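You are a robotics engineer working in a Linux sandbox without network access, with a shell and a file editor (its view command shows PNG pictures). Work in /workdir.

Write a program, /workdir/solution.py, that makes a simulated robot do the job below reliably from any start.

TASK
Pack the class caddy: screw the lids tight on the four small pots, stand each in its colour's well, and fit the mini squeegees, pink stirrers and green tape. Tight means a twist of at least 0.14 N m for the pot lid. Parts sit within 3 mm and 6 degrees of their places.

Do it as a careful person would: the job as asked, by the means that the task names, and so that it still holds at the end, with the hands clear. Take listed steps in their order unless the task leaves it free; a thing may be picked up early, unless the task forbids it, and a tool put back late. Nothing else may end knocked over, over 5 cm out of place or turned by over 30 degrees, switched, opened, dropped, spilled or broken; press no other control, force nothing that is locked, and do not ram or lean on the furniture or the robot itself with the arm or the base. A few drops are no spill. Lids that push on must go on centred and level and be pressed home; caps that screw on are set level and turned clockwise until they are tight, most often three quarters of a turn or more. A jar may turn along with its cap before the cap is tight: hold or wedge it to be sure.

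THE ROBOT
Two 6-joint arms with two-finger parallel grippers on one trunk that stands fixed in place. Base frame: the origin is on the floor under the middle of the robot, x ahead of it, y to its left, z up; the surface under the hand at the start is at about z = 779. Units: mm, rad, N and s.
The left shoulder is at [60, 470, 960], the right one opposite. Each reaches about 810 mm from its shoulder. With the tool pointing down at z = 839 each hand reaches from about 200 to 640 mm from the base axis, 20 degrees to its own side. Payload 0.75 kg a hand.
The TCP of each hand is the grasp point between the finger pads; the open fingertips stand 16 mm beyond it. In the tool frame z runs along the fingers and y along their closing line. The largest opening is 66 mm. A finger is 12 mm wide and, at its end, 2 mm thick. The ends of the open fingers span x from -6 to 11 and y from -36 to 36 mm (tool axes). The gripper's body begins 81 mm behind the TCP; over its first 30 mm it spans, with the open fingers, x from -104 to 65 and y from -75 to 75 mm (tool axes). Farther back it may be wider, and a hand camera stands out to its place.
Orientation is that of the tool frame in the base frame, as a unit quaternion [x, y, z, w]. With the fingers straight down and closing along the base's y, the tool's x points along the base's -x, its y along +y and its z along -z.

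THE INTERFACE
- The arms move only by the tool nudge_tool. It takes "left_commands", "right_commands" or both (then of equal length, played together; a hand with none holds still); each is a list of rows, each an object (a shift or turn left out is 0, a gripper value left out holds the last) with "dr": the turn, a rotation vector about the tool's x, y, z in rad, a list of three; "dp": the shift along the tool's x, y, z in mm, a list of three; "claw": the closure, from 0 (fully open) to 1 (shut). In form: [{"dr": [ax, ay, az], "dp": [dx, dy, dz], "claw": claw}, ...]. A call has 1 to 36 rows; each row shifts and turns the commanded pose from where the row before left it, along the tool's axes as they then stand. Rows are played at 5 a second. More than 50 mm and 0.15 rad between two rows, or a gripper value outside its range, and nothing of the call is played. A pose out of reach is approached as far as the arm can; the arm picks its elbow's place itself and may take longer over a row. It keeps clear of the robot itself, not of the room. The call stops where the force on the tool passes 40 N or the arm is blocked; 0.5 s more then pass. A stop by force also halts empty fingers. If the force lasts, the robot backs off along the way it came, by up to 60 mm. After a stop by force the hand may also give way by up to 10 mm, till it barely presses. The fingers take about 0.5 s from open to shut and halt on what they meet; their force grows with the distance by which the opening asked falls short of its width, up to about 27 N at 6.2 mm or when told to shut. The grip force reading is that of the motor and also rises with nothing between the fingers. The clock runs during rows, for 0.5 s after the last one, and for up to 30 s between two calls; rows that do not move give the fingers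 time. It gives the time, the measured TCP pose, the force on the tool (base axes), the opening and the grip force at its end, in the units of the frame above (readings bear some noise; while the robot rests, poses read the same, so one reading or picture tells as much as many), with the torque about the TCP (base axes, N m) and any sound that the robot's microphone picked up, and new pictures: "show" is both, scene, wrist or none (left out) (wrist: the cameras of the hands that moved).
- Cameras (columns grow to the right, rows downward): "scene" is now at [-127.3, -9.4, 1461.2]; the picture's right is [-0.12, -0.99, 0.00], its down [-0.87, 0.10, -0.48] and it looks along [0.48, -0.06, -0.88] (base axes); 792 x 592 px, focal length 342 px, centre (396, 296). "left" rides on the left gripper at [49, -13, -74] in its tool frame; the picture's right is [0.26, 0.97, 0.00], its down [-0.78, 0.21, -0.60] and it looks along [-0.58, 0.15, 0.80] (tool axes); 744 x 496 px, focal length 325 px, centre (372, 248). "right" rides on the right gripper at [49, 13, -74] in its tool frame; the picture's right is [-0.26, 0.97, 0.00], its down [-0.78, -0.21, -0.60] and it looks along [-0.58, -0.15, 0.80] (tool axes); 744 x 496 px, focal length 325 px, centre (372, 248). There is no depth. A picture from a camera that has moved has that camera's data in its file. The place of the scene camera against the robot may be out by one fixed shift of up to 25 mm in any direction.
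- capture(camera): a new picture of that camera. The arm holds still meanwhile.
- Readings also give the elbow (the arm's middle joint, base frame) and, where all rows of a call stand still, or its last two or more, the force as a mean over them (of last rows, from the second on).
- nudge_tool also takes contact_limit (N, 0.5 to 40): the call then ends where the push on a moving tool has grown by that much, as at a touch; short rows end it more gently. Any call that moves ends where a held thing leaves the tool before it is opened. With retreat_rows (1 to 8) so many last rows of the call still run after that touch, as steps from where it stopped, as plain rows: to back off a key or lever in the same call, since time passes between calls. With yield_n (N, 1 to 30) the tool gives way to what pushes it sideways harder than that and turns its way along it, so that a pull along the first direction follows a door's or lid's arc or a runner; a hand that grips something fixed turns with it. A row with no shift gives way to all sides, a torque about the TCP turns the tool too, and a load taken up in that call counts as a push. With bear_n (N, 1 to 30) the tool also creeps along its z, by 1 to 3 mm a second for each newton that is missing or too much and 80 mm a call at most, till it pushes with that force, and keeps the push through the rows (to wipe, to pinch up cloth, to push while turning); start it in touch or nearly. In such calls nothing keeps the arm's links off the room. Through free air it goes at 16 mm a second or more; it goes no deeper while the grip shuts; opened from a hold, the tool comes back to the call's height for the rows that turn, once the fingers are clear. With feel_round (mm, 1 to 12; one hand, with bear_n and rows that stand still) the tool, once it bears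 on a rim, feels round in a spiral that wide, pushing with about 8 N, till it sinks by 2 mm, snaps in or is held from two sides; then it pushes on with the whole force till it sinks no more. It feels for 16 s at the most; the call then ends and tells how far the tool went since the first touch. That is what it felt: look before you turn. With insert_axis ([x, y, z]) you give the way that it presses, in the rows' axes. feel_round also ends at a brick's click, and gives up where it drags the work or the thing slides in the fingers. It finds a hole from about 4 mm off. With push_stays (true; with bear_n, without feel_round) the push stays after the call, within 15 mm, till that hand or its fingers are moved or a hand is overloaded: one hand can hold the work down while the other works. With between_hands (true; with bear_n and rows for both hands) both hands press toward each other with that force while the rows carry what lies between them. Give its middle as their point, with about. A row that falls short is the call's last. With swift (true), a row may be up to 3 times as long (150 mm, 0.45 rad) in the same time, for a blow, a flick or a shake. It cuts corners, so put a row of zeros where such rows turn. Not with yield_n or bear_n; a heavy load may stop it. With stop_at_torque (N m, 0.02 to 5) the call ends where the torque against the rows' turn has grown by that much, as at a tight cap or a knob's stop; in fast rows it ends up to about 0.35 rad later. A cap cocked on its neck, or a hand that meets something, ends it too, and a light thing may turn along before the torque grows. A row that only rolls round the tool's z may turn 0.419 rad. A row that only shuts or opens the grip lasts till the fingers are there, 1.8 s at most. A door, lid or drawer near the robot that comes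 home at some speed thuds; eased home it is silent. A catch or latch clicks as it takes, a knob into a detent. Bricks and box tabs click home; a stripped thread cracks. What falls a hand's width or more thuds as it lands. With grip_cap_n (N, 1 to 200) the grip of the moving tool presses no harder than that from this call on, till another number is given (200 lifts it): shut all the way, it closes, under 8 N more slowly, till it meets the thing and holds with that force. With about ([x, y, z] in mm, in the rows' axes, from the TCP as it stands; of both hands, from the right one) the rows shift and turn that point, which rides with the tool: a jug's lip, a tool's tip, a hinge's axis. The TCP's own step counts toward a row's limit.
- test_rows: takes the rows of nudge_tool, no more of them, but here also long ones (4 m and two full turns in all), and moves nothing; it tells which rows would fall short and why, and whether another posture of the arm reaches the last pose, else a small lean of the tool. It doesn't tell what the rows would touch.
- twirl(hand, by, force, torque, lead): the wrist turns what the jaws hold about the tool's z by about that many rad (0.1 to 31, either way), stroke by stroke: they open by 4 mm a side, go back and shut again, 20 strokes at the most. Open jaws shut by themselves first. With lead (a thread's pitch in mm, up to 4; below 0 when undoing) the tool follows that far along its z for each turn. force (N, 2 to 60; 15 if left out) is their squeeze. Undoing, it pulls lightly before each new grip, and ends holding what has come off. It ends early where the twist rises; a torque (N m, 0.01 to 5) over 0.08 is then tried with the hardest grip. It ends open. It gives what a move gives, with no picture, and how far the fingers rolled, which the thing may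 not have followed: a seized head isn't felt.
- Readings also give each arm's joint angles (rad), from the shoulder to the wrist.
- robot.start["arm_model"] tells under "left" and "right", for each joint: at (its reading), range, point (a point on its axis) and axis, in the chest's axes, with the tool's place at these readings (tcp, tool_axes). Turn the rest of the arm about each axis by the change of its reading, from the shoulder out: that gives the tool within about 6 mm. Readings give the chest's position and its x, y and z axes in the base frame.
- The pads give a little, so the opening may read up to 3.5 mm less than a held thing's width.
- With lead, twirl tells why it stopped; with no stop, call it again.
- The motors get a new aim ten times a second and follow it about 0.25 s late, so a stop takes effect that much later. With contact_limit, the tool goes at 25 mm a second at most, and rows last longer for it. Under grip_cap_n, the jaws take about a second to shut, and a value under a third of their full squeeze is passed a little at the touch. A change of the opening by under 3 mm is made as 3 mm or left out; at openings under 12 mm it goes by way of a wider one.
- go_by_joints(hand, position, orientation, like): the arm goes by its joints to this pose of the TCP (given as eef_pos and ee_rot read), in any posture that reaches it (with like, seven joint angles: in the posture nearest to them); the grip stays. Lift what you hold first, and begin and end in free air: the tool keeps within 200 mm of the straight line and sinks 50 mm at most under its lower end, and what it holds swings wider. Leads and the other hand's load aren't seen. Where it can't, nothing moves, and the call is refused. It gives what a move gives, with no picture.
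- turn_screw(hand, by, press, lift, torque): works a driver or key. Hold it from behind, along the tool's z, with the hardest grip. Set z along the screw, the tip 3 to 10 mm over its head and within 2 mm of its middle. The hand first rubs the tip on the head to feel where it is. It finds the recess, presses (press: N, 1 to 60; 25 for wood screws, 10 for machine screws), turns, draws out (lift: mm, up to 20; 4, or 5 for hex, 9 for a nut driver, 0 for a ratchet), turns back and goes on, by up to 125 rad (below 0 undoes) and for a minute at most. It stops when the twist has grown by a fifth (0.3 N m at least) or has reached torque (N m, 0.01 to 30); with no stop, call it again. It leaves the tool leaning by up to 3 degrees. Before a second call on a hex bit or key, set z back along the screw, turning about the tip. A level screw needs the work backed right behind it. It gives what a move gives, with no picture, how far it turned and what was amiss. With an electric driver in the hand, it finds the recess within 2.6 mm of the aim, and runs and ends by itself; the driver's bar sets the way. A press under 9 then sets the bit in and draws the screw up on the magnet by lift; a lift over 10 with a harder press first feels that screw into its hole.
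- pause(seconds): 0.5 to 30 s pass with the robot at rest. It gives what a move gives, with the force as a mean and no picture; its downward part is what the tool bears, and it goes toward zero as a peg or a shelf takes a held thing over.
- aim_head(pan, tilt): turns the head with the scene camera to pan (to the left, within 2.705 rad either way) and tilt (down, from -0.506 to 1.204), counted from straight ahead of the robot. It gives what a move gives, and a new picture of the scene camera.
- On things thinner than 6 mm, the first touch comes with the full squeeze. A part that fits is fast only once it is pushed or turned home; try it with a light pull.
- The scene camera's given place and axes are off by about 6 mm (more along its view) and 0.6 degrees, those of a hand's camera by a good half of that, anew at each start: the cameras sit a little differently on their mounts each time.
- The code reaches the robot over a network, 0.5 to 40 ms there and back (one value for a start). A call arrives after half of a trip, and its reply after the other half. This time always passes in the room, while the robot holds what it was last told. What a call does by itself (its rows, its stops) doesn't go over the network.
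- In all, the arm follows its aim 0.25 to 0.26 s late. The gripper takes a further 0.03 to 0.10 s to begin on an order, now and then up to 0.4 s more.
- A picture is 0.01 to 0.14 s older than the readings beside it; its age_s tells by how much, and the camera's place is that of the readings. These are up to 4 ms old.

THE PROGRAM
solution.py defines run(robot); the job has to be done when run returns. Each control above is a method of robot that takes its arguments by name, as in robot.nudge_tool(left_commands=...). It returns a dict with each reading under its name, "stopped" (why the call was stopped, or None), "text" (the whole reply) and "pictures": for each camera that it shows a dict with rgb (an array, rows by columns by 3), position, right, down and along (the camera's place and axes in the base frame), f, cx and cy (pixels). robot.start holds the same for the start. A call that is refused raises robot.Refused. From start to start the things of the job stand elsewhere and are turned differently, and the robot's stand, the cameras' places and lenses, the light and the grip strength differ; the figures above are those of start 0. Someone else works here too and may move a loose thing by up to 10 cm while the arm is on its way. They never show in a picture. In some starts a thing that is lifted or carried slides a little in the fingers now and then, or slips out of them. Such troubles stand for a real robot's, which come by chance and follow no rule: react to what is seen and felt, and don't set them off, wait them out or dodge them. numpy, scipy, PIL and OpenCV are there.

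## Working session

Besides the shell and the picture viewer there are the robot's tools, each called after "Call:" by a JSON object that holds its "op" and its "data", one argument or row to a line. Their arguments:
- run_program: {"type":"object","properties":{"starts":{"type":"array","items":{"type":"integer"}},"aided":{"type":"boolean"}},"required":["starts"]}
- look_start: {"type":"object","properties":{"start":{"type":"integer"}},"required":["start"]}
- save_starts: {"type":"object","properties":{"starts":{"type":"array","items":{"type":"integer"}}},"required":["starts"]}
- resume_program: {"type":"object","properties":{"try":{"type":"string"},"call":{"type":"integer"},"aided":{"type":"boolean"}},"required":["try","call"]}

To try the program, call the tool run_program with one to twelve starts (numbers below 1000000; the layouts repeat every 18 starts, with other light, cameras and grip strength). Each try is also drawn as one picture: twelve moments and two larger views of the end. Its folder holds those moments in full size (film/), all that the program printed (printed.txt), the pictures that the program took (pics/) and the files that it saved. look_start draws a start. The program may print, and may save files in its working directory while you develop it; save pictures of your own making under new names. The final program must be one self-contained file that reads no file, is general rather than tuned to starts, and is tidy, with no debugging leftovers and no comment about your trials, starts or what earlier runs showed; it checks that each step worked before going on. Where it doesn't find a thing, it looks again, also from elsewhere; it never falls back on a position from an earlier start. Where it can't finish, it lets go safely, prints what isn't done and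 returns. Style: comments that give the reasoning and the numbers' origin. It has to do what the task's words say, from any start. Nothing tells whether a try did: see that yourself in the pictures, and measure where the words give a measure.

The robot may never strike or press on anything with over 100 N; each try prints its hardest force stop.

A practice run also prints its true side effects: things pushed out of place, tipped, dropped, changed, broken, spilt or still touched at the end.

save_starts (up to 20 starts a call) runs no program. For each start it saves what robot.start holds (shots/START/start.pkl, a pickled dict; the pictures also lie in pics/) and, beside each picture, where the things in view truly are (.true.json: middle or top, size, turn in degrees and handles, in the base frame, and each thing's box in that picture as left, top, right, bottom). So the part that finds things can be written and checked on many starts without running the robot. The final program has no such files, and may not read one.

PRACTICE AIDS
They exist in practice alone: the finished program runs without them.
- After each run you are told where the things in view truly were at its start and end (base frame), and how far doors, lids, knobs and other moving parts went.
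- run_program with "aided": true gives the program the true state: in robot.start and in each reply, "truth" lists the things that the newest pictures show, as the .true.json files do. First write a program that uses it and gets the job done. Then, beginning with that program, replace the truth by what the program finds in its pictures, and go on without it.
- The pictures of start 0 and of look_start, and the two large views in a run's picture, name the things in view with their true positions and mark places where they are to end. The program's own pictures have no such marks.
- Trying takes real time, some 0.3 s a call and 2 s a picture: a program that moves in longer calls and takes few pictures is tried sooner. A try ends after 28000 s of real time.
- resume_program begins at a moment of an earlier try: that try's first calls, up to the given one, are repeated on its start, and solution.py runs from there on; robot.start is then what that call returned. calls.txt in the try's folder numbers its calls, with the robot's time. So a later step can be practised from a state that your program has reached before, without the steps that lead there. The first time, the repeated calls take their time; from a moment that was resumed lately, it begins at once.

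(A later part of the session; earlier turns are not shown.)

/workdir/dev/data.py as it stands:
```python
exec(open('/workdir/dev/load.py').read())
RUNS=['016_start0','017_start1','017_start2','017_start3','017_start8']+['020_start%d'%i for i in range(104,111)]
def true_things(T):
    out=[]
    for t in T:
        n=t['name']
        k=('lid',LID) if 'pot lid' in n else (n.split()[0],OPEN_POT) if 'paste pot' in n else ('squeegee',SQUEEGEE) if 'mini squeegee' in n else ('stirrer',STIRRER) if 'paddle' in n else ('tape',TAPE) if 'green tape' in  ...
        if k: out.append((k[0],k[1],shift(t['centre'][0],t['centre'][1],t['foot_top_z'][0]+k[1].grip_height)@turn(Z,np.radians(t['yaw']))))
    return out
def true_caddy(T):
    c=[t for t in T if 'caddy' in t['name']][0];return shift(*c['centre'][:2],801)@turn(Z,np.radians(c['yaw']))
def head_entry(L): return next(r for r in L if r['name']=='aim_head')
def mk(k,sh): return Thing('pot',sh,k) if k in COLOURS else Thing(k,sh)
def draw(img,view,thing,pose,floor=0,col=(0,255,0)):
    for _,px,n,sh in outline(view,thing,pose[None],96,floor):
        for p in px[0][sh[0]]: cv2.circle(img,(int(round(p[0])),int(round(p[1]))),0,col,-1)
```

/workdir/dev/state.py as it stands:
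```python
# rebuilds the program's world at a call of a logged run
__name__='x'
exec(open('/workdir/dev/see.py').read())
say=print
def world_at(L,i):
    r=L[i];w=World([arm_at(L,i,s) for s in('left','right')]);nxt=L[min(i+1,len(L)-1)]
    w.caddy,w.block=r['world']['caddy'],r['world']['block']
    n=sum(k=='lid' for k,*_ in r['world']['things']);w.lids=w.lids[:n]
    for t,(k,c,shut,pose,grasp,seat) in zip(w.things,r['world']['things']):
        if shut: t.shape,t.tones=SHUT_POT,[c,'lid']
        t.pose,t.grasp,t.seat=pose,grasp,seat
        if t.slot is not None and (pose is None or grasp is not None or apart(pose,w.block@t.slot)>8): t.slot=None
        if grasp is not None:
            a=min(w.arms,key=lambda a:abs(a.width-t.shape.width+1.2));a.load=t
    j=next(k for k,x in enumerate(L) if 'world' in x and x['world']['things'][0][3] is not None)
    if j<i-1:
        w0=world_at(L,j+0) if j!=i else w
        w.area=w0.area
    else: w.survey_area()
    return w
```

```bash
cd /workdir; cat dev/src/g_world.py dev/src/h_calib.py dev/src/i_close.py
```

```text
# ---------------------------------------------------------------------------------------------
# What stands where, and ways through it
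# ---------------------------------------------------------------------------------------------

# The hand behind the fingers, in the tool frame (the task's figures, split up as the pictures
# show it): the fingers' rail, the cameras on either side of it, the motor and the wrist.
HAND_BOXES = [((-30, -75, -111), (42, 75, -81)), ((-104, -23, -138), (-30, 23, -94)),
              ((36, -35, -115), (66, 35, -74)), ((-35, -35, -215), (35, 35, -111))]
FINGERTIP = 16.0
FURNITURE = [Box(np.eye(4), (-500, -1500, 0), (1500, 1500, TABLE)),
             Box(np.eye(4), (-500, -1500, 0), (165, 1500, 836))]  # the robot's own platform
# The robot bars its hands from here, going by where it believes them to be (found with test_rows).
BARRED = Box(np.eye(4), (-500, -1500, 0), (180, 1500, 836))
HEADROOM = Box(np.eye(4), (0, -1500, 0), (1500, 1500, TABLE + 115))  # stirrers stand 90 mm high
PARKED = np.array([0.2, -0.15, 1.7, 0.0, 1.6, 0.0])  # high and aside, out of the head camera's sight
PASSING_GAP = 18.0  # a fast arm strays by about a centimetre


def balls_filling(low, high, radius, margin):
    """Balls (x, y, z, radius) on a grid that fill a box."""
    low, high = np.asarray(low, float), np.asarray(high, float)
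    radius = min(radius, np.min(high - low) / 2)
    axes = [np.linspace(a + radius, b - radius, int((b - a - 2 * radius) / (1.6 * radius) + 1.9))
            for a, b in zip(low, high)]
    return np.array([[*centre, radius + margin] for centre in itertools.product(*axes)])


BODY_BALLS = np.vstack([balls_filling(low, high, 35, 6) for low, high in HAND_BOXES])


def hand_balls(width):
    """The hand as balls. The fingers are wedges; their margin grows toward the wrist."""
    balls = [BODY_BALLS]
    for back, side in itertools.product((1.5, 6, 12, 20, 30, 42, 56, 72), (-1, 1)):
        half = 1 + 0.16 * back
        count = 4 if back < 25 else 3
        balls.append([[x, side * (width / 2 + half), FINGERTIP - back, half + 0.07 * back]
                      for x in np.linspace(-6 - 0.1 * back + half, 10.5 + 0.29 * back - half, count)])
    return np.vstack(balls)


def shape_balls(shape):
    balls = np.vstack([balls_filling(part.min(0), part.max(0), 8, 1) for part in shape.parts])
    if shape.is_round:  # draw the corners in
        out = length(balls[:, :2])
        balls[:, :2] *= np.minimum((shape.width / 2 + 1 - balls[:, 3]) / np.maximum(out, 1), 1)[:, None]
    return balls


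def gaps(poses, balls, boxes):
    """The least gap between the balls and each box (last axis), at each pose of the balls' frame."""
    centres = carry(poses, balls[:, :3])
    return np.stack([np.min(box.distance(centres) - balls[:, 3], -1) for box in boxes], -1)


class Thing:
    def __init__(self, kind, shape, colour=None):
        self.kind, self.shape, self.colour = kind, shape, colour
        self.name = f"{colour} {kind}" if colour else kind
        self.tones = [colour or kind] * len(shape.parts)
        self.pose = None  # None: not found
        self.last_pose = None  # where it was lost
        self.tumbled = False  # it has fallen, and may have come to rest anywhere and anyhow
        self.grasp = None  # while it is held, its pose in the tool frame
        self.tight = False  # of a pot: its lid is on and tight
        self.seats = []  # where it may go, as poses in the caddy's frame
        self.first_slot = self.slot = None  # while it stands in the drying block, its pose in the block's frame
        self.seat = None  # once it is in the caddy, its pose in the caddy's frame
        self.packed = False  # it has been seen to sit right there
        self.false_leads = []  # poses at which it was seen from afar, but not from close by

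    def lose(self, pose):
        self.tumbled |= self.grasp is not None or self.seat is not None or len(self.false_leads) > 1
        self.last_pose, self.pose, self.grasp, self.seat, self.packed = pose, None, None, None, False

    def reshape(self, shape):
        if shape is not self.shape:  # a pot gains or loses its lid
            self.pose = None if self.pose is None else self.pose @ shift(z=shape.grip_height - self.shape.grip_height)
            self.shape, self.tones = shape, [self.colour, "lid" if shape is SHUT_POT else self.colour]

    def clearest(self):
        """What to look for: of a shut pot in or over its well only the lid, as the well has the pot's colour."""
        return Thing("lid", LID) if self.shape is SHUT_POT and (self.seat is not None or self.grasp is not None) else self

    def floor(self):
        """The level below which it is hidden in its holder."""
        if self.seat is not None and self.kind != "tape":
            return CADDY_TOP + 1.5
        return 0.0 if self.slot is None else TABLE + BLOCK_SIZE[Z] + 1.5


class World:
    def __init__(self, arms):
        self.arms = arms
        self.caddy = self.block = None
        self.area = None  # the part of the table that is known to be good for putting things down
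        self.pots = [Thing("pot", OPEN_POT, colour) for colour in COLOURS]
        self.lids = [Thing("lid", LID) for _ in COLOURS]
        self.squeegees = [Thing("squeegee", SQUEEGEE) for _ in SLOTS["squeegee"]]
        self.stirrers = [Thing("stirrer", STIRRER) for _ in SLOTS["stirrer"]]
        self.tape = Thing("tape", TAPE)
        self.tape.seats = [shift(*PEG, TAPE.grip_height)]
        for pot in self.pots:
            pot.seats = [shift(*WELLS[pot.colour], SHUT_POT.grip_height - HOLE_DEPTH)]
        for parts in self.squeegees, self.stirrers:
            kind, height = parts[0].kind, parts[0].shape.grip_height
            seats = [shift(*slot, height - HOLE_DEPTH) for slot in SLOTS[kind]]
            for part, slot in zip(parts, BLOCK_SLOTS[kind]):
                part.seats = seats
                part.first_slot = part.slot = shift(*slot, height - BLOCK_DEPTH)

    @property
    def things(self):
        return itertools.chain(self.pots, self.lids, self.squeegees, self.stirrers, [self.tape])

    def lost_lids(self):
        return [lid for lid in self.lids if lid.pose is None and lid.last_pose is not None]

    def put_lid_on(self, pot, lid):
        self.lids.remove(lid)
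        pot.reshape(SHUT_POT)

    def take_lid_off(self, pot):
        lid = Thing("lid", LID)
        self.lids.append(lid)
        pot.reshape(OPEN_POT)
        return lid

    def standing(self, but=()):
        """The things that are known to be on the table or in a holder."""
        return [thing for thing in self.things if thing.pose is not None and thing.grasp is None and thing not in but]

    def set_caddy(self, pose):
        self.caddy = flat(pose, CADDY_TOP)
        for thing in self.things:
            if thing.seat is not None:
                thing.pose = self.caddy @ thing.seat

    def set_block(self, pose):
        self.block = pose
        for thing in self.things:
            if thing.slot is not None:
                thing.pose = pose @ thing.slot

    def holders(self):
        boxes = [Box(pose, size * [-0.5, -0.5, -1], size * [0.5, 0.5, 0])
                 for pose, size in ((self.caddy, CADDY_SIZE), (self.block, BLOCK_SIZE)) if pose is not None]
        return boxes + ([] if self.caddy is None else PEG_SHAPE.boxes(self.caddy @ shift(*PEG, PEG_SHAPE.grip_height)))

    def obstacles(self, but=()):
        return FURNITURE + self.holders() + [box for thing in self.standing(but) for box in thing.shape.boxes(thing.pose)]

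    def room(self, thing, poses):
        """The gap between a thing at these poses and all else on the table."""
        boxes = self.obstacles(but=[thing])[len(FURNITURE):]
        return gaps(poses, shape_balls(thing.shape), boxes).min(-1)

    def on_top(self, spots):
        """Shifts along the table, each raised to the top of the holder that stands there."""
        probes = origin(spots) + [0, 0, TABLE + 1]
        return shift(z=np.max([(box.top - TABLE) * (box.distance(probes) < 0) for box in self.holders()], 0)) @ spots

    def in_holder(self, thing, pose):
        return gaps(pose, shape_balls(thing.shape), self.holders()).min() < -3

    def survey_area(self):
        """There is surely table between the things. Its front edge runs square to the robot."""
        points = np.vstack([carry(thing.pose, circle(22, 0)) for thing in self.standing()] + [carry(self.caddy, MARKS)])
        low, high = points.min(0), points.max(0)
        self.area = Delaunay(np.vstack([points[:, :2], [[low[X] + 10, low[Y] + 10], [low[X] + 10, high[Y] - 10]]]))

    def over_table(self, points):
        """Whether all these points (last but one axis) lie over that area."""
        return np.all(self.area.find_simplex(points[..., :2]) >= 0, -1)

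    def other(self, arm):
        return self.arms[arm is self.arms[0]]

    @staticmethod
    def balls(arm):
        """The hand, with what it holds."""
        if arm.load is None:
            return hand_balls(arm.width)
        load = shape_balls(arm.load.shape)
        return np.vstack([hand_balls(arm.width), np.c_[carry(arm.load.grasp, load[:, :3]), load[:, 3]]])

    @staticmethod
    def arm_boxes(arm, q):
        tool, finger = arm.tool(q), arm.width / 2
        return ([Box(tool, low, high) for low, high in HAND_BOXES]
                + [Box(tool, (-14, -finger - 26, -81), (34, finger + 26, -25)),
                   Box(tool, (-10, -finger - 15, -25), (22, finger + 15, FINGERTIP)),
                   Box(arm.elbow(q), (-40, -40, -40), (40, 40, FOREARM + 40), rounded=True)])

    @staticmethod
    def ways(arm, goal):
        """Ways to some joint angles, the plainest first: straight, over the top, or drawn back toward
        the shoulder. Going straight in joint space keeps the arm within its ranges."""
        ends = arm.tool(np.array([arm.q, goal]))
        heights, homeward = origin(ends)[:, Z], unit(arm.shoulder[:2] - origin(ends)[:, :2])
        # The lowest comes first, so that a thing that slips out falls least.
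        rises = [heights.max() + rise - heights for rise in (0, 15, 30, 50, 75, 105, 140, 180)]
        detours = [shift(z=rise) @ ends for rise in rises]
        for rise in np.zeros(2), rises[0], rises[3]:
            drawn = shift(*130 * homeward.T, rise) @ ends
            detours += [drawn[1:], drawn[:1], drawn]
        between = (arm.solve(detour, pull_in=True) for detour in detours)
        return [np.array([arm.q, goal])] + [np.array([arm.q, *each, goal]) for each in between if reached(each).all()]

    def free_way(self, arm, goal, boxes):
        """The first way that passes all the boxes well, else the one that does best; None if none does."""
        best, best_lack, balls = None, np.inf, self.balls(arm)
        for way in self.ways(arm, goal):
            path = np.vstack([np.linspace(a, b, int(np.abs(b - a).max() / 0.025) + 2) for a, b in zip(way, way[1:])])
            poses = arm.tool(path)
            gap = np.c_[gaps(poses, balls, boxes), gaps(arm.believed(path), hand_balls(arm.width), [BARRED])]
            run = np.r_[0, np.cumsum(length(np.diff(origin(poses), axis=0)))][:, None]
            # Near its ends the way may be as close to something as the ends themselves are.
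            needed = np.minimum(np.minimum(gap[0] + 0.3 * run, gap[-1] + 0.3 * (run[-1] - run)) - 2, PASSING_GAP)
            lack = np.max(needed - gap)
            if lack < best_lack and np.all(gap > np.minimum(needed, 4)):
                best, best_lack = way, lack
            if best_lack <= 0:
                break
        return best

    def travel(self, arm, goal, extra=()):
        """Take an arm to these joint angles, past everything."""
        if not reached(goal):
            raise Setback(f"the {arm.side} arm does not reach there")
        other = self.other(arm)
        boxes = self.obstacles() + self.arm_boxes(other, other.q) + list(extra)
        if other.load is not None:
            boxes += other.load.shape.boxes(other.pose @ other.load.grasp)
        way = self.free_way(arm, goal, boxes)
        if way is None:
            raise Setback(f"the {arm.side} arm has no free way")
        # The arm trails its aim and would cut the corners, so each leg is a move of its own.
        for before, q in zip(way, way[1:]):
            if np.abs(q - before).max() > 0.001:
                arm.follow([q], pace=0.7 if arm.load else 1.0)

    def viewpoints(self, arm, point, scatter, distances, count=1500):
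        """Postures, well above everything, from which a point shows over the fingers."""
        random = np.random.default_rng(0)
        draw = lambda low, high: random.uniform(low, high, count)
        target = point + scatter * np.stack([draw(-0.4, 0.4), draw(-1, 1), np.zeros(count)], 1)
        heading = np.arctan2(*(target - arm.shoulder)[:, [Y, X]].T) + draw(-1.2, 1.2)
        tool = turn(Z, heading) @ turn(Y, -draw(-0.3, 0.9)) @ DOWN @ turn(Z, draw(-2.8, 2.8))
        sight = unit(np.array([0, -0.4, 1])) * draw(*distances)[:, None]  # the picture's upper middle
        tool[:, :3, 3] = target - carry(tool @ arm.mount, sight[:, None])[:, 0]
        q, other = arm.solve(tool), self.other(arm)
        clear = gaps(tool, hand_balls(OPEN), [HEADROOM] + self.arm_boxes(other, other.q)).min(-1) > 10
        return q[clear & np.all(q > JOINT_MIN + SPARE, 1) & (np.abs(q[:, SWIVEL]) < 1.4) & (q[:, WRIST] > 0.4)]

    def look_down_on(self, point, arms, distances):
        """The steepest view of a point that one of these hands can get."""
        ways = [(apart(arm.camera(q), shift(*point)), arm, q) for arm in arms
                for q in self.viewpoints(arm, point, 20, distances)]
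        if not ways:
            raise Setback("no hand can look there")
        _, arm, q = min(ways, key=lambda way: way[0])
        self.park(self.other(arm))
        self.travel(arm, q, [HEADROOM])
        return hand_view(arm)

    def park(self, arm):
        if not is_parked(arm):
            self.travel(arm, parked(arm))


def parked(arm):
    return PARKED * [-np.sign(arm.shoulder[Y]), 1, 1, 1, 1, 1]


def is_parked(arm):
    return np.abs(arm.q - parked(arm)).max() < 0.1


def flat(pose, z):
    """A pose laid level at a given height."""
    return shift(*origin(pose)[:2], z) @ turn(Z, yaw_of(pose))


# ---------------------------------------------------------------------------------------------
# Calibration
# ---------------------------------------------------------------------------------------------

class Calibration:
    """The arms' readings are out by up to 25 mm and 8 degrees, but in the same way all through a
    job. Each hand looks at the caddy from several postures, and the errors of both arms are
    fitted together with the caddy's place, so that all these looks agree."""

    LOOKS = 8  # six numbers each, for an arm's 17 unknowns
    CADDY_SPREAD = np.array([15, 15, 0.04])  # the head camera's doubt in x, y and yaw
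    LOOK_FLOOR = np.array([0.25, 0.25, 0.25, 0.002, 0.002, 0.0015])  # no look is trusted beyond this

    def __init__(self, world):
        self.world, self.first_caddy = world, world.caddy
        self.looks = {arm: [] for arm in world.arms}
        self.unknowns = np.zeros(2 * len(ERROR_SPREAD) + 3)  # each in units of its spread
        self.covariance = np.eye(len(self.unknowns))
        self.random = np.random.default_rng(0)

    def adopt(self, unknowns):
        for arm, errors in zip(self.world.arms, unknowns[:-3].reshape(2, -1)):
            arm.set_errors(errors * ERROR_SPREAD)
        x, y, yaw = unknowns[-3:] * self.CADDY_SPREAD
        self.world.caddy = self.first_caddy @ shift(x, y) @ turn(Z, yaw)

    def expected(self, arm, q):
        return inverse(arm.camera(q)) @ self.world.caddy

    def slopes(self, arm, q):
        """How the caddy, as seen from these postures, changes with each unknown."""
        before, columns = self.expected(arm, q), []
        for change in 1e-3 * np.eye(len(self.unknowns)):
            self.adopt(self.unknowns + change)
            columns.append(step_between(before, self.expected(arm, q)) / 1e-3)
        self.adopt(self.unknowns)
        return np.stack(columns, -1)

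    def misfits(self, unknowns):
        self.adopt(unknowns)
        rows = [unknowns]
        for arm, looks in self.looks.items():
            if looks:
                q, seen, weights = map(np.array, zip(*looks))
                rows.append((weights @ step_between(seen, self.expected(arm, q))[..., None]).ravel())
        return np.concatenate(rows)

    def look(self, arm):
        view = hand_view(arm)
        slope = self.slopes(arm, arm.q)
        doubt = slope @ self.covariance @ slope.T + np.diag(np.square(4 * self.LOOK_FLOOR))
        steps = self.random.multivariate_normal(np.zeros(6), 2 * doubt, 15000)
        tries = shift(*steps[:, :3].T) @ turn(X, steps[:, 3]) @ turn(Y, steps[:, 4]) @ turn(Z, steps[:, 5])
        start = best_caddy_pose(view, self.world.caddy @ tries)
        fit = fit_caddy(view, self.world.caddy, [40, 40, 40, 0.2, 0.2, 0.2], start)
        if fit.support < 0.6 or fit.count < 100:
            return False
        doubt = np.linalg.inv(fit.information) + np.diag(np.square(self.LOOK_FLOOR))
        self.looks[arm].append((arm.q, inverse(view.camera) @ fit.pose, np.linalg.inv(np.linalg.cholesky(doubt))))
        solution = least_squares(self.misfits, self.unknowns, loss="soft_l1", f_scale=2, max_nfev=12)
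        self.unknowns, self.covariance = solution.x, np.linalg.inv(solution.jac.T @ solution.jac)
        self.adopt(self.unknowns)
        return True

    def run(self):
        for arm in self.world.arms:
            postures = self.world.viewpoints(arm, origin(self.world.caddy @ shift(y=-15)), 50, (190, 290))
            for _ in range(2 * self.LOOKS):
                if len(self.looks[arm]) == self.LOOKS or not len(postures):
                    break
                # The next posture is the one with most to tell, for the way that it takes.
                slopes = self.slopes(arm, postures) / self.LOOK_FLOOR[:, None]
                gain = np.linalg.slogdet(np.eye(6) + slopes @ self.covariance @ np.swapaxes(slopes, 1, 2))[1]
                best = np.argmax(gain - 0.3 * np.abs(postures - arm.q).max(1))
                self.world.travel(arm, postures[best], [HEADROOM])
                postures = np.delete(postures, best, 0)
                self.look(arm)
            self.world.park(arm)
            if len(self.looks[arm]) < self.LOOKS - 2:
                raise Setback(f"the {arm.side} hand could not make out the caddy")
        if np.sqrt(np.mean(np.square(self.misfits(self.unknowns)))) > 3:
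            raise Setback("the looks at the caddy disagree; it may have been moved")


# ---------------------------------------------------------------------------------------------
# Close looks
# ---------------------------------------------------------------------------------------------

# How far a thing may be from where it is expected, as a step in its own axes.
SPREAD_UPRIGHT = [10, 10, 0.7, 0.005, 0.005, 0.01]
SPREAD_IN_HOLDER = [10, 10, 0.7, 0.06, 0.02, 0.06]
SPREAD_LYING = [10, 0.7, 10, 0.01, 0.3, 0.01]
SPREAD_PROPPED = [10, 10, 10, 0.3, 0.3, 0.3]
GOOD_FIT = 0.4  # the share of an outline that must lie on edges; labels and glare take the rest


def best_fit(view, thing, tries, spread, floor=0.0):
    """Fit a thing, beginning at the three best of many poses that lie apart, since a shadow of
    about its colour may mislead one of them. None if it is not there."""
    tries, fits = tries[worth_matching(view, thing, tries)] if len(tries) > 1000 else tries, []
    tries = tries[np.argsort(-match(view, thing, tries, floor))]
    while len(tries) and len(fits) < 3:
        fits.append(fit_thing(view, thing, tries[0], spread, floor=floor))
        tries = tries[apart(tries, tries[0]) > 4]
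    good = [fit for fit in fits if fit.support > GOOD_FIT and match(view, thing, fit.pose[None], floor)[0] > TRACE]
    return max(good, key=lambda fit: fit.support, default=None)


def propped_poses(view, thing):
    """Poses for a thing that may be propped up anyhow, on the table or on up to a pot's height of
    other things: rounds of random tries, each finer than the last and spread about its best."""
    random, shape = np.random.default_rng(0), thing.shape

    def steps(count, size, angle):
        poses = shift(*random.normal(0, size, (3, count)))
        poses[:, :3, :3] = Rotation.from_rotvec(random.normal(0, angle, (count, 3))).as_matrix()
        return poses

    poses = thing.pose @ shape.middle @ steps(40000, 15, 2) @ inverse(shape.middle)
    # A round thing's outline is the same upside down.
    poses = poses[worth_matching(view, thing, poses) & (tilt_of(poses) < (1.7 if shape.is_round else 2.3))]
    for size in 5, 3, 1.5:
        poses = poses[np.abs(shape.foot(poses) - TABLE - 22) < 26]
        poses = combine(poses[np.argsort(-match(view, thing, poses))[:30]], steps(60, size, size / 25))
    return poses


def sight(world, view, thing):
    """Find a standing thing in a close view, to a part of a mm, and tell how it stands."""
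    shape, pose, eye = thing.shape, thing.pose, origin(view.camera)
    view = view.without(other for other in world.standing(but=[thing])
                        if length(origin(other.pose) - eye) < length(origin(pose) - eye))
    nearby, fits = grid((-24, 24), (-24, 24), 3), []

    def consider(tries, spread, floor=0.0, doubt=0.0):
        if fit := best_fit(view, thing.clearest(), tries, spread, floor):
            fits.append((fit.support - doubt, fit.pose))

    if thing.slot is not None or thing.seat is not None:
        consider(combine(nearby, pose @ turn(Z, np.array([-0.15, 0, 0.15]))), SPREAD_IN_HOLDER, thing.floor())
    else:
        there = nearby @ flat(pose @ shape.middle, 0)
        there = world.on_top(there) if thing.tumbled else there
        if shape.is_round:
            # Seen from nearly above, a pot's glossy side mirrors the table, and its foot is lost.
            for floor in [0.0] + [TABLE + 5] * (thing.kind == "pot"):
                consider(there @ shape.upright, SPREAD_UPRIGHT, floor)
        for lying in np.split(spins(24) @ shape.lying, 2):
            consider(combine(there, lying), SPREAD_LYING, doubt=0.1 * shape.is_round)
        # A fit that is free in all six ways finds more edges, right or wrong, so it has to do well.
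        if thing.tumbled and not any(support > 0.7 for support, _ in fits):
            consider(propped_poses(view, thing), SPREAD_PROPPED, doubt=0.15)
    if thing.tumbled: say('  tumbled',thing.name,[(round(s,2),origin(p).round(),round(tilt_of(p),2)) for s,p in fits])
    support, found = max(fits, key=lambda fit: fit[0], default=(0, None))
    if support < GOOD_FIT:
        thing.false_leads.append(pose)
        thing.lose(pose)
        raise Setback(f"the {thing.name} is not where it was seen")
    if thing.slot is not None:  # the block and the other parts in it go along
        world.set_block(shift(*origin(found - world.block @ thing.slot)[:2]) @ world.block)
    thing.pose = found


def nearness(seat):
    """Weights for the caddy's marks. Those near a seat count most, so that what is wrong with the
    arm's calibration is the same for the seat and for the thing above it."""
    return PAINTED * (0.2 + 1 / (1 + np.square(length(MARKS[:, :2] - origin(seat)[:2]) / 25)))


def sight_caddy(view, world, seat):
    """Place the caddy as this view has it; False if it is not there."""
    view = view.without(world.standing())
    starts, showing = [world.caddy], PAINTED & view.shows(view.project(MARKS, world.caddy))
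    if showing.any():
        starts.append(best_caddy_pose(view, world.caddy @ grid((-8, 8), (-8, 8), 1), showing))
    fit = max((fit_caddy(view, world.caddy, [4, 4, 0.8, 0.004, 0.004, 0.02], start, (5, 4, 3, 2, 2), nearness(seat))
               for start in starts), key=lambda each: each.count)
    if fit.support < GOOD_FIT or fit.count < 10:
        say('  caddy fit',fit.support,fit.count)
        return False
    world.set_caddy(fit.pose)
    return True
```

```bash
cd /workdir; cat dev/src/i_survey.py dev/src/j_plan.py dev/src/k_hands.py
```

```text
# ---------------------------------------------------------------------------------------------
# Surveying the table
# ---------------------------------------------------------------------------------------------

class Survey:
    """Keeps the world's picture of the table up to date, to within a few mm."""

    HEAD_AIMS = [(0.0, 0.95), (0.3, 0.85), (-0.3, 0.85)]  # pan and tilt
    CADDY_SPREAD = [20, 20, 15, 0.012, 0.012, 0.05]  # the head camera's error, as the task gives it

    def __init__(self, robot, world):
        self.robot, self.world = robot, world
        self.head_aim, self.head_error = self.HEAD_AIMS[0], np.eye(4)

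    def head_view(self):
        for arm in self.world.arms:
            self.world.park(arm)
        picture = self.robot.aim_head(pan=self.head_aim[0], tilt=self.head_aim[1])["pictures"]["scene"]
        return View(picture, self.head_error @ camera_reading(picture))

    def begin(self):
        """Find the caddy, calibrate the arms on it, and bring the head camera into line with them."""
        self.head_error = np.eye(4)
        for self.head_aim in self.HEAD_AIMS:
            view = self.head_view()
            fit = fit_caddy(view, find_caddy(view), self.CADDY_SPREAD, spans=(3, 2, 2, 2))
            if fit.support > 0.6:
                break
        else:
            raise Setback("the caddy is not in sight")
        middle = view.at_height(view.project(np.zeros((1, 3)), fit.pose), CADDY_TOP)[0]
        self.world.set_caddy(shift(*middle) @ turn(Z, yaw_of(fit.pose)))
        Calibration(self.world).run()
        fit = fit_caddy(self.head_view(), fit.pose, self.CADDY_SPREAD, spans=(3, 2, 2, 2))
        if fit.support < 0.6:
            raise Setback("the caddy was moved during the calibration")
        self.head_error = self.world.caddy @ inverse(fit.pose)

    def update(self):
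        """Look over the table with the head. What it misses, the hands look for from above."""
        world, view = self.world, self.head_view()
        self.check_caddy(view)
        for thing in world.things:
            if thing.slot is not None and thing.pose is None and world.block is not None:
                thing.pose = world.block @ thing.slot
        loose = [thing for thing in world.things if thing.seat is None and thing.grasp is None]
        lost = [thing for thing in loose if not self.still_there(view, thing)]
        racked = [thing for thing in loose if thing.slot is not None]
        if racked and all(thing in lost for thing in racked) and self.find_block(view, racked):
            lost = [thing for thing in lost if thing not in racked]
        if any(lid in lost for lid in world.lids):  # it may be on one of these
            lost += [pot for pot in loose if pot.shape is OPEN_POT]
        for thing in lost:
            if thing.pose is not None:
                thing.lose(thing.pose)
        for view in itertools.chain([view], self.hand_views()):
            for thing in world.things:
                if thing.pose is None and self.locate(view, thing) and (thing.tumbled or thing.false_leads):
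                    self.confirm(thing)
            if all(thing.pose is not None for thing in world.things):
                break
        if world.area is None:
            world.survey_area()

    def hand_views(self):
        """Views of where things were lost, and then all round the caddy."""
        world = self.world
        looks = [(thing.last_pose, world.arms) for thing in world.things if thing.pose is None and thing.last_pose is not None]
        looks += [(shift(x, y * np.sign(arm.shoulder[Y])) @ world.caddy, [arm])
                  for arm in world.arms for x, y in ((-130, 40), (-110, 230), (70, 210))]
        for place, arms in looks:
            with suppress(Setback):
                yield world.look_down_on(origin(flat(place, TABLE)), arms, (260, 340))

    def confirm(self, thing):
        """From afar, a thing that may lie anyhow is easily misread."""
        with suppress(Setback):
            view = self.world.look_down_on(origin(thing.pose), self.world.arms, (170, 240))
            self.locate(view, thing)
            sight(self.world, view, thing)

    def check_caddy(self, view):
        world, spread = self.world, [20, 20, 0.5, 0.003, 0.003, 0.1]
        fit = fit_caddy(view.without(world.standing(), 1), world.caddy, spread, spans=(2, 2, 2))
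        if fit.support < 0.6:
            poses = world.caddy @ combine(grid((-120, 120), (-120, 120), 4), turn(Z, np.linspace(-0.3, 0.3, 13)))
            moved = fit_caddy(view, best_caddy_pose(view, poses), spread, spans=(3, 2, 2, 2))
            fit = max(fit, moved, key=lambda each: each.count)
        if np.abs(carry(fit.pose, MARKS) - carry(world.caddy, MARKS)).max() > 4:
            world.set_caddy(fit.pose)

    def still_there(self, view, thing):
        if thing.pose is None:
            return False
        poses = grid((-20, 20), (-20, 20), 4) @ thing.pose
        scores, near = match(view, thing.clearest(), poses, thing.floor()), apart(poses, thing.pose) < 9
        return scores[near].max() > max(TRACE, 0.7 * scores.max())

    def find_block(self, view, racked):
        """The block is wood on wood, so it is found by the parts that stand in it."""
        top, first = TABLE + BLOCK_SIZE[Z], racked[0]
        places = TABLE_GRID @ shift(z=top + first.slot[Z, 3])
        places = places[sample(view.likeness(first.kind), view.project(np.zeros((1, 3)), places))[:, 0] > 0.3]
        poses = combine(places, spins(72)) @ inverse(first.slot)
        for thing in racked:
            poses = poses[worth_matching(view, thing, poses @ thing.slot)] if len(poses) else poses
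        if not len(poses):
            return False
        scores = np.mean([match(view, thing, poses @ thing.slot, top + 1.5) for thing in racked], 0)
        if self.world.block is not None:  # one or two parts say little about its turn
            scores -= 0.1 * np.abs(yaw_of(inverse(self.world.block) @ poses))
        if scores.max() < FOUND:
            return False
        self.world.set_block(poses[np.argmax(scores)])
        return True

    def whereabouts(self, thing):
        """Where and how a thing may be: pairs of the thing in such a state, and its poses in that."""
        world, near = self.world, grid((-6, 6), (-6, 6), 3)

        def state(shape=thing.shape, slot=None, seat=None):
            guess = copy.copy(thing)
            guess.reshape(shape)
            guess.slot, guess.seat = slot, seat
            return guess

        shape = thing.shape
        spots, attitudes = TABLE_GRID, [shape.upright] if shape.is_round else list(spins(24) @ shape.lying)
        if thing.tumbled:
            spots = world.on_top(spots)
            attitudes += list(spins(12) @ shape.lying) if thing.kind == "pot" else []
            for seat in thing.seats if shape is not OPEN_POT else []:
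                if not any(other.seat is seat for other in world.standing(but=[thing])):
                    yield state(seat=seat), near @ world.caddy @ seat
            if thing.first_slot is not None:
                yield state(slot=thing.first_slot), near @ world.block @ thing.first_slot
        for attitude in attitudes:
            yield state(), spots @ attitude
        # A lid that slips may land on a pot, and one that has not taken hold may come off.
        if shape is OPEN_POT and world.lost_lids():
            yield state(SHUT_POT), spots @ SHUT_POT.upright
        if shape is SHUT_POT and not thing.tight:
            yield state(OPEN_POT), spots @ OPEN_POT.upright

    def locate(self, view, thing):
        """Search the whole table for a thing. Just how it stands is left to a close look."""
        world, finds = self.world, []
        if thing.slot is not None and world.block is None:
            return self.find_block(view, [part for part in world.things if part.slot is not None])
        unclaimed = view.without((other for other in world.standing(but=[thing]) if other.tones[-1] == thing.tones[-1]), 1)
        near = world.caddy if thing.last_pose is None else thing.last_pose
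        for guess, poses in self.whereabouts(thing):
            poses = poses[worth_matching(view, guess, poses) & unclaimed.shows(view.project(np.zeros((1, 3)), poses))[:, 0]]
            matches = match(view, guess.clearest(), poses, guess.floor()) - 0.1 * (guess.shape is not thing.shape)
            # Of equal matches the nearer is the likelier, and one that has misled before the less likely.
            scores = matches - apart(poses, near) / 4000 - 0.15 * sum(apart(poses, lead) < 20 for lead in thing.false_leads)
            in_holder = guess.slot is not None or guess.seat is not None
            for best in np.argsort(-scores):
                if matches[best] > FOUND and (in_holder or world.room(thing, poses[best]) > -8):
                    finds.append((scores[best], guess, poses[best]))
                    break
        if not finds:
            return False
        _, guess, pose = max(finds, key=lambda find: find[0])
        if thing.shape is OPEN_POT and guess.shape is SHUT_POT:
            world.put_lid_on(thing, world.lost_lids()[0])
        elif guess.shape is not thing.shape:
            world.take_lid_off(thing).tumbled = True
        thing.pose, thing.slot, thing.seat = pose, guess.slot, guess.seat
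        return True


# ---------------------------------------------------------------------------------------------
# Planning grips
# ---------------------------------------------------------------------------------------------
# Many a thing is out of reach of the arm that can get to its place, or can be gripped there only
# in another way than where it stands. It is then put down on the way and gripped anew.

PAD = shift(0.5, 0, 9)  # where a thing is held: 7 mm from the fingertips, in the middle of the pads
UPRIGHT = frame(np.zeros(3), [[0, 1, 0], [1, 0, 0], [0, 0, -1]])  # a thing hanging straight in the fingers
GRASPS = PAD @ turn(Y, np.radians(np.arange(-67.5, 68, 7.5))) @ UPRIGHT
TIP_GAP = 1.5  # the fingertips keep this far off the surface
LOOK_BACK, LIFT = 48.0, 34.0  # room needed back along the fingers, for a look, and straight up
RELEASE = 7.0  # the fingers open by only this much to let go, so as not to push the neighbours
RELAY_COST = 8.0  # costs count roughly as so many per cent of risk
TIP_BALLS = hand_balls(40)[hand_balls(40)[:, Z] > 8]


def lean_of(grasp):
    """How far a held thing's foot points from the fingers' line toward the camera's side."""
    return np.arctan2(-grasp[..., X, Z], -grasp[..., Z, Z])


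def any_grip(arm, grasp):
    return 0.0


def opening_for(thing):
    """Wide, unless the thing may be hemmed in."""
    return min(thing.shape.width + (RELEASE if thing.seat is not None else 10 if thing.tumbled else 20), OPEN)


def clear_of(tool, level):
    """The tool pose(s), raised where the fingertips would touch a surface."""
    lowest = np.min(carry(tool, TIP_BALLS[:, :3])[..., Z] - TIP_BALLS[:, 3], -1)
    return shift(z=np.maximum(level + TIP_GAP - lowest, 0)) @ tool


def shortfall(value, enough):
    """A cost that rises from 0, where there is enough of something, to 6 where there is none."""
    return np.where(value > 0, 6 * np.square(np.maximum(1 - value / enough, 0)), np.inf)


def strain(arm, tools):
    """The cost of a posture near the joints' limits, the worst over the first axis."""
    q = arm.solve(tools)
    margins = np.minimum(q - JOINT_MIN, JOINT_MAX - q)
    cost = shortfall(margins - SPARE, 0.25).sum(-1).max(0) + np.square(q[0, ..., SWIVEL] / 1.5)
    return np.where(np.abs(q - q[0]).max((0, -1)) < 0.9, cost, np.inf)  # no flip of the wrist


def awkwardness(arm, tools, fair_tilt=0.8):
    """The cost of gripping or letting go at these poses, for the tool's tilt and the arm's strain."""
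    tilts = np.pi - tilt_of(tools)
    costs = np.where(tilts < 1.2, np.square(tilts / fair_tilt), np.inf)
    costs[tilts < 1.2] += strain(arm, comings_and_goings(tools[tilts < 1.2])[:3])
    return costs


def crowding(arm, tools, width, boxes, level=TABLE):
    """The cost of coming close to things, the worst over the first axis. The body is farther
    from the camera's sight than the fingers are, so it gets more room."""
    boxes = [box for box in boxes if box.distance(origin(tools)).min() < 240]
    fingers = gaps(tools, hand_balls(width)[len(BODY_BALLS):], boxes).min(0)
    body = gaps(tools, BODY_BALLS, boxes).min(0)
    barred = np.fmin.reduce(gaps(arm.believed(arm.solve(tools)), hand_balls(width), [BARRED]))
    enough = np.array([TIP_GAP if box.top <= level + 0.1 else 9 for box in boxes])  # the tips work just over level
    return (shortfall(fingers, enough) + shortfall(body - 2, 14)).sum(-1) + shortfall(barred[..., 0], 6)


def comings_and_goings(tool):
    return np.stack([tool, tool @ shift(z=-LOOK_BACK), shift(z=LIFT) @ tool, tool @ shift(z=-LOOK_BACK / 2)])


def best_grip(world, tools, width, boxes, level, extra=0.0):
    """Of many tool poses the easiest for either arm: its cost, the arm and the pose."""
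    grips = []
    for arm in world.arms:
        costs = awkwardness(arm, tools) + extra
        open_ = costs < np.inf
        if open_.any():
            costs[open_] += crowding(arm, comings_and_goings(tools[open_]), width, boxes, level)
        grips.append((costs.min(), arm, tools.reshape(-1, 4, 4)[costs.argmin()]))
    return min(grips, key=lambda grip: grip[0])


def free_places(world, thing):
    """Where a thing can be put down, with a cost for standing close to others."""
    shape = thing.shape
    spots = grid((180, 720), (-450, 450), 25 if shape.is_round else 35)
    places = spots @ shape.upright if shape.is_round else combine(spots, spins(12) @ shape.lying)
    places = places[world.over_table(carry(places, shape.points[::len(shape.points) // 16]))]
    for lead in [lead for other in world.things for lead in other.false_leads]:  # something may be there after all
        places = places[apart(places, lead) > 60]
    costs = shortfall(world.room(thing, places) - 6, 50)
    return places[costs < np.inf], costs[costs < np.inf]


class Leg:
    """The first leg of the best way to take a thing to a goal: which arm, and its tool's poses
    at the start and at the end. level is the surface at the goal, and preference(arm, grasp) an
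    extra cost of arriving there like that. With rest, a held thing has to be put down first."""

    START, GOAL = 0, 1

    def __init__(self, world, thing, goal, level, preference, rest=False):
        hands = [(arm, grasp) for arm in world.arms for grasp in GRASPS]
        held = [(arm, thing.grasp) for arm in world.arms if arm.load is thing]
        hands += held
        relays, tolls = free_places(world, thing)
        if held and not thing.shape.is_round:  # held too straight to be laid flat, it is let go at a slant
            slanted = relays @ turn(X, -0.55)
            relays = np.concatenate([relays, shift(z=TABLE - thing.shape.foot(slanted)) @ slanted])
            tolls = np.r_[tolls, tolls + 4 * RELAY_COST]
        places = np.concatenate([[thing.pose, goal], relays])
        tolls = np.r_[np.inf, 0, tolls + RELAY_COST]
        levels = np.r_[max(TABLE, thing.shape.foot(thing.pose)), level, np.full(len(relays), TABLE)]

        # Axes of tools and costs: place, hand, turn of the thing about its own axis.
        tools = np.stack([clear_of(places[:, None] @ thing.shape.alike @ inverse(grasp), levels[:, None])
                          for _, grasp in hands], 1)
        fair_tilt = 0.3 if thing.shape is OPEN_POT else 0.8
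        costs = np.stack([awkwardness(arm, tools[:, i], fair_tilt) for i, (arm, _) in enumerate(hands)], 1)
        costs[self.GOAL] += [[preference(*hand)] for hand in hands]
        if held:
            costs[self.START], costs[self.START, -1] = np.inf, 0
            costs[self.GOAL, -1] += np.inf if rest else 0

        # Crowding is slow to reckon, so it is added only at places that a best route calls at.
        checked, boxes = {self.START} if held else set(), world.obstacles(but=[thing])
        while True:
            route, hand = self.best_route(costs.min(-1), tolls, thing)
            if checked.issuperset(route):
                break
            for place, arm in itertools.product(set(route) - checked, world.arms):
                open_ = (costs[place] < np.inf) & [[each is arm] for each, _ in hands]
                width = thing.shape.width + RELEASE if place == self.GOAL else opening_for(thing)
                if open_.any():
                    costs[place][open_] += crowding(arm, comings_and_goings(tools[place][open_]), width, boxes, levels[place])
            checked.update(route)

        self.arm, self.is_last = hands[hand][0], route[1] == self.GOAL
        q = self.arm.q
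        ends = []
        for place in route[len(held):2]:  # of equally good turns, the one that the arm is nearest to
            postures = np.nan_to_num(self.arm.solve(tools[place, hand]))
            spin = np.argmin(costs[place, hand] + 0.3 * np.abs(postures - q).max(-1))
            q = postures[spin]
            ends.append((tools[place, hand, spin], places[place] @ thing.shape.alike[spin]))
        (self.pick, _), (self.place, self.pose) = ends[0], ends[-1]

    def best_route(self, costs, tolls, thing):
        to_go = np.where(np.arange(len(costs)) == self.GOAL, 0, np.inf)
        for _ in range(4):
            arriving = costs + (tolls + to_go)[:, None]
            leaving = costs + arriving.min(0)
            to_go = leaving.min(1)
            to_go[self.GOAL] = 0
        if to_go[self.START] == np.inf:
            raise Setback(f"no grip takes the {thing.name} to its place")
        route = [self.START]
        while route[-1] != self.GOAL:
            route.append(np.argmin(arriving[:, np.argmin(leaving[route[-1]])]))
        self.cost = to_go[self.START]
        return route, np.argmin(leaving[self.START])


# ---------------------------------------------------------------------------------------------
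# Handling things
# ---------------------------------------------------------------------------------------------

SPREAD_HELD = [0.4, 0.7, 2.5, 0.1, 0.012, 0.012]  # the pads leave a thing three ways to slide


class Hands:
    def __init__(self, world):
        self.world = world

    def check_hold(self, arm):
        if not arm.holds(arm.load.shape):
            raise Setback(f"the {arm.load.name} is not in the {arm.side} hand")

    def sight_load(self, view, arm, floor=0.0):
        """Measure how the thing sits in the fingers, since it may have slid."""
        thing, seen = arm.load, arm.load.clearest()
        self.check_hold(arm)
        guess = arm.pose @ thing.grasp
        # A long thing's sides fit at any lean, and only its foot tells, so several leans are tried.
        fit = max((fit_thing(view, seen, guess, SPREAD_HELD, guess @ turn(X, lean), floor)
                   for lean in (0, -0.08, 0.08, -0.16, 0.16)), key=lambda each: each.count)
        if fit.support < 0.75:
            slides = turn(Y, np.pi / 2) @ grid((-12, 12), (-12, 12), 2) @ turn(Y, -np.pi / 2)
            tries = guess @ combine(slides, turn(X, np.linspace(-0.6, 0.6, 25)))
            slid = best_fit(view, seen, tries, SPREAD_HELD, floor)
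            fit = slid if slid and slid.support > (0.75 if fit.support > GOOD_FIT else GOOD_FIT) else fit
        if fit.support > GOOD_FIT:
            if seen is not thing:  # the rest of it is now known well enough to find its edges
                fit = fit_thing(view, thing, fit.pose, SPREAD_HELD, floor=floor, spans=(3, 2, 2))
            thing.grasp = inverse(arm.pose) @ fit.pose
        view.hide(thing.shape.points, arm.pose @ thing.grasp)

    def seize(self, arm, thing, tool):
        """Grip a thing. False if it stands otherwise than the plan has it."""
        world, planned = self.world, thing.pose
        world.park(world.other(arm))
        arm.grip(opening_for(thing))
        world.travel(arm, arm.solve(tool @ shift(z=-LOOK_BACK)))
        view = hand_view(arm)
        if thing.seat is not None:
            sight_caddy(view, world, thing.seat)
        sight(world, view, thing)
        change = step_between(planned, thing.pose)
        if length(change[:3]) > 8 or length(change[3:]) > 0.15:
            return False
        tool = thing.pose @ inverse(planned) @ tool
        tool = clear_of(tool, max(TABLE, thing.shape.foot(thing.pose)) - 0.01)
        if np.ptp(carry(thing.pose, thing.shape.points)[:, Z]) < 5:  # so flat that the tips must touch down
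            tool = shift(z=-TIP_GAP - 1) @ tool
        if not reached(arm.solve(comings_and_goings(tool))).all():
            return False
        arm.slide(tool @ shift(z=-18))
        arm.settle(tool, 1.5)
        if step_between(arm.pose, tool)[Z] > 3.5:
            raise Setback(f"the fingers met something on their way to the {thing.name}")
        arm.grip(thing.shape.width - 5 if thing is world.tape else 0)  # the tape's card core may give
        if not arm.holds(thing.shape):
            raise Setback(f"the {arm.side} hand missed the {thing.name}")
        grasp = inverse(arm.pose) @ thing.pose  # which the pads have then squared up
        thing.grasp = shift(grasp[X, 3], 0, grasp[Z, 3]) @ turn(Y, lean_of(grasp)) @ UPRIGHT
        arm.load, thing.slot, thing.seat = thing, None, None
        thing.false_leads, thing.tumbled = [], False
        return True

    def pick(self, arm, thing, tool):
        if self.seize(arm, thing, tool):
            arm.slide(shift(z=LIFT if self.world.in_holder(thing, thing.pose) else 15) @ arm.pose)
            self.check_hold(arm)

    def let_go(self, arm):
        thing = arm.load
        arm.relax()
        thing.pose = arm.pose @ thing.grasp
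        arm.grip(thing.shape.width + RELEASE)
        arm.load = thing.grasp = None
        arm.slide(arm.pose @ shift(z=-LOOK_BACK))

    def put_down(self, arm, pose):
        thing, world = arm.load, self.world
        world.travel(arm, arm.solve(shift(z=20) @ pose @ inverse(thing.grasp)))
        self.sight_load(hand_view(arm), arm)
        tool = clear_of(pose @ inverse(thing.grasp), TABLE)
        arm.slide(shift(z=5) @ tool)
        arm.settle(shift(z=-1) @ tool, (4, 4, 2))
        self.let_go(arm)
        thing.pose = shift(*(origin(thing.pose) - origin(pose))[:2]) @ pose

    def set_aside(self, arm):
        """Put what a hand holds down, at a free place from which it can get to the table's middle."""
        thing = arm.load
        places, tolls = free_places(self.world, thing)
        tolls += apart(places, shift(*WORK_AREA[:3])) / 30
        self.put_down(arm, Leg(self.world, thing, places[np.argmin(tolls)], TABLE, any_grip, rest=True).pose)

    def hold_nothing_but(self, thing):
        for arm in self.world.arms:
            if arm.load not in (None, thing):
                self.set_aside(arm)

    def back_off(self, arm):
        """After a setback, get a hand clear of what it was working on."""
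        arm.play([{}])  # for a fresh reading of the fingers
        thing = arm.load
        if thing is not None and arm.holds(thing.shape):
            with suppress(Setback):  # a hand that is far out in free air has no room to, and no need
                arm.slide(shift(z=LIFT) @ arm.pose)
        # What is still in a slot would jam there and drag the holder along, so it is let go.
        if thing is not None and (not arm.holds(thing.shape) or self.world.in_holder(thing, arm.pose @ thing.grasp)):
            thing.lose(arm.pose)
            arm.load = None
        if arm.load is None and not is_parked(arm):
            arm.relax()
            arm.grip(arm.width + RELEASE)
            with suppress(Setback):
                arm.slide(arm.pose @ shift(z=-LOOK_BACK))
        arm.agree_on_aim()

    def easiest(self, things, goal, level, preference):
        """Of things that are alike, the one that is easiest to take to the goal."""
        costs, trouble = {}, Setback(f"no {things[0].name} is in sight")
        for thing in things:
            if thing.grasp is not None:
                return thing
            if thing.pose is not None:
                try:
                    costs[thing] = Leg(self.world, thing, goal, level, preference).cost
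                except Setback as setback:  # hemmed in for now
                    trouble = setback
        if not costs:
            raise trouble
        return min(costs, key=costs.get)

    def bring(self, thing, goal, level, preference):
        """Get a thing into a hand that can take it to the goal. Gives the last leg of its way."""
        self.hold_nothing_but(thing)
        for _ in range(12):
            leg = Leg(self.world, thing, goal, level, preference)
            if thing.grasp is None:
                self.pick(leg.arm, thing, leg.pick)
            elif leg.is_last:
                return leg
            else:
                self.put_down(leg.arm, leg.pose)
        raise Setback(f"the {thing.name} would not sit right in a hand")
```

```bash
cd /workdir; cat dev/final.py; cat /tmp/t12.py; cat dev/rel4.py; ls runs | tail -30; python3 dev/final.py 'runs/03[89]*'
```

```text
# final.py runs : true end state in the caddy frame, from the log of an aided run
exec(open('/workdir/dev/data.py').read())
for run in sorted(sum([glob.glob('/workdir/runs/'+a) for a in sys.argv[1:]],[])):
    L=loadlog(run);T=[r for r in L if r['name']=='aim_head'][-1].get('truth')
    if not T: continue
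    C=true_caddy(T);s=[]
    for t in T:
        c=carry(inverse(C),np.array([t['centre']]))[0]
        if any(k in t['name'] for k in('mini sq','paddle','green tape')): s.append('%s %.0f %.1f z%.0f t%d'%(t['name'][:4],c[0],c[1]-38,c[2],t['tilt']))
    print(run[14:],' | '.join(sorted(s)))
exec(open('/workdir/dev/state.py').read())
L=loadlog(sys.argv[1]);key=sys.argv[4]
for i in range(int(sys.argv[2]),int(sys.argv[3])+1):
    r=L[i];s='left' if 'left_commands' in r['args'] else 'right' if 'right_commands' in r['args'] else None
    c=true_caddy(r['truth']) if any('caddy' in t['name'] for t in r['truth']) else c
    o=[]
    for t in r['truth']:
        if key in t['name']:
            p=origin(inverse(c)@shift(*t['centre']))
            if abs(p[1]-38)<15 and abs(p[0])<125: o.append('(%.1f %.1f %.0f t%d y%d)'%(*(p-[0,38,0]),t['tilt'],(t['yaw']-np.degrees(yaw_of(c))+90)%180-90))
    x=''
    if s: a=arm_at(L,i,s);x='%s tcp %s w %.1f'%(s[0],origin(inverse(c)@a.pose@PAD).round(1),a.width)
    print(i,'.'.join(r['stack'][-6:-3]),x,*o)
# rel4.py GLOB : tilts after release by parameter set
import re
__name__='x';exec(open('/workdir/dev/rel.py').read())
out={}
for run in sorted(sum([glob.glob('/workdir/runs/'+g) for g in sys.argv[1:]],[])):
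    sets=[(int(m[1]),m[2]) for m in (re.match(r'\[(\d+) \d+\] SET (.*)',l) for l in open(run+'/notes.txt')) if m]
    L=loadlog(run)
    for i,r in enumerate(L[:-1]):
        if 'let_go' in r['stack'] and 'put_down' not in r['stack'] and 'let_go' not in L[i-1]['stack']:
            j=i
            while 'let_go' in L[j+1]['stack']: j+=1
            side=next(k[:-9] for k in r['args'] if k.endswith('commands'));a=arm_at(L,i-1,side)
            g=[g for k,c,sh,p,g,se in r['world']['things'] if g is not None][0];p=origin(a.pose@g)
            n=[near(L,k,p) for k in range(i-1,j+2)]
            if all(n): out.setdefault((n[0][0],([v for k,v in sets if k<i] or [''])[-1]),[]).append(''.join('%d'%min(x[2],9) for x in n)+'(%+.1f)'%lean_of(g))
for k in sorted(out): print(*k,'bad %d/%d:'%(sum(int(x[x.index('(')-1])>4 for x in out[k]),len(out[k])),*sorted(out[k],key=lambda x:x[x.index('(')-1]))
033_start22
033_start23
034_start18
034_start19
034_start24
034_start27
034_start3
034_start8
035_start18
035_start19
035_start24
035_start27
036_start18
036_start19
036_start24
036_start27
037_start20
037_start22
037_start3
037_start8
038_start10
038_start11
038_start12
038_start13
038_start14
038_start7
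039_start10
039_start13
039_start15
039_start7
```

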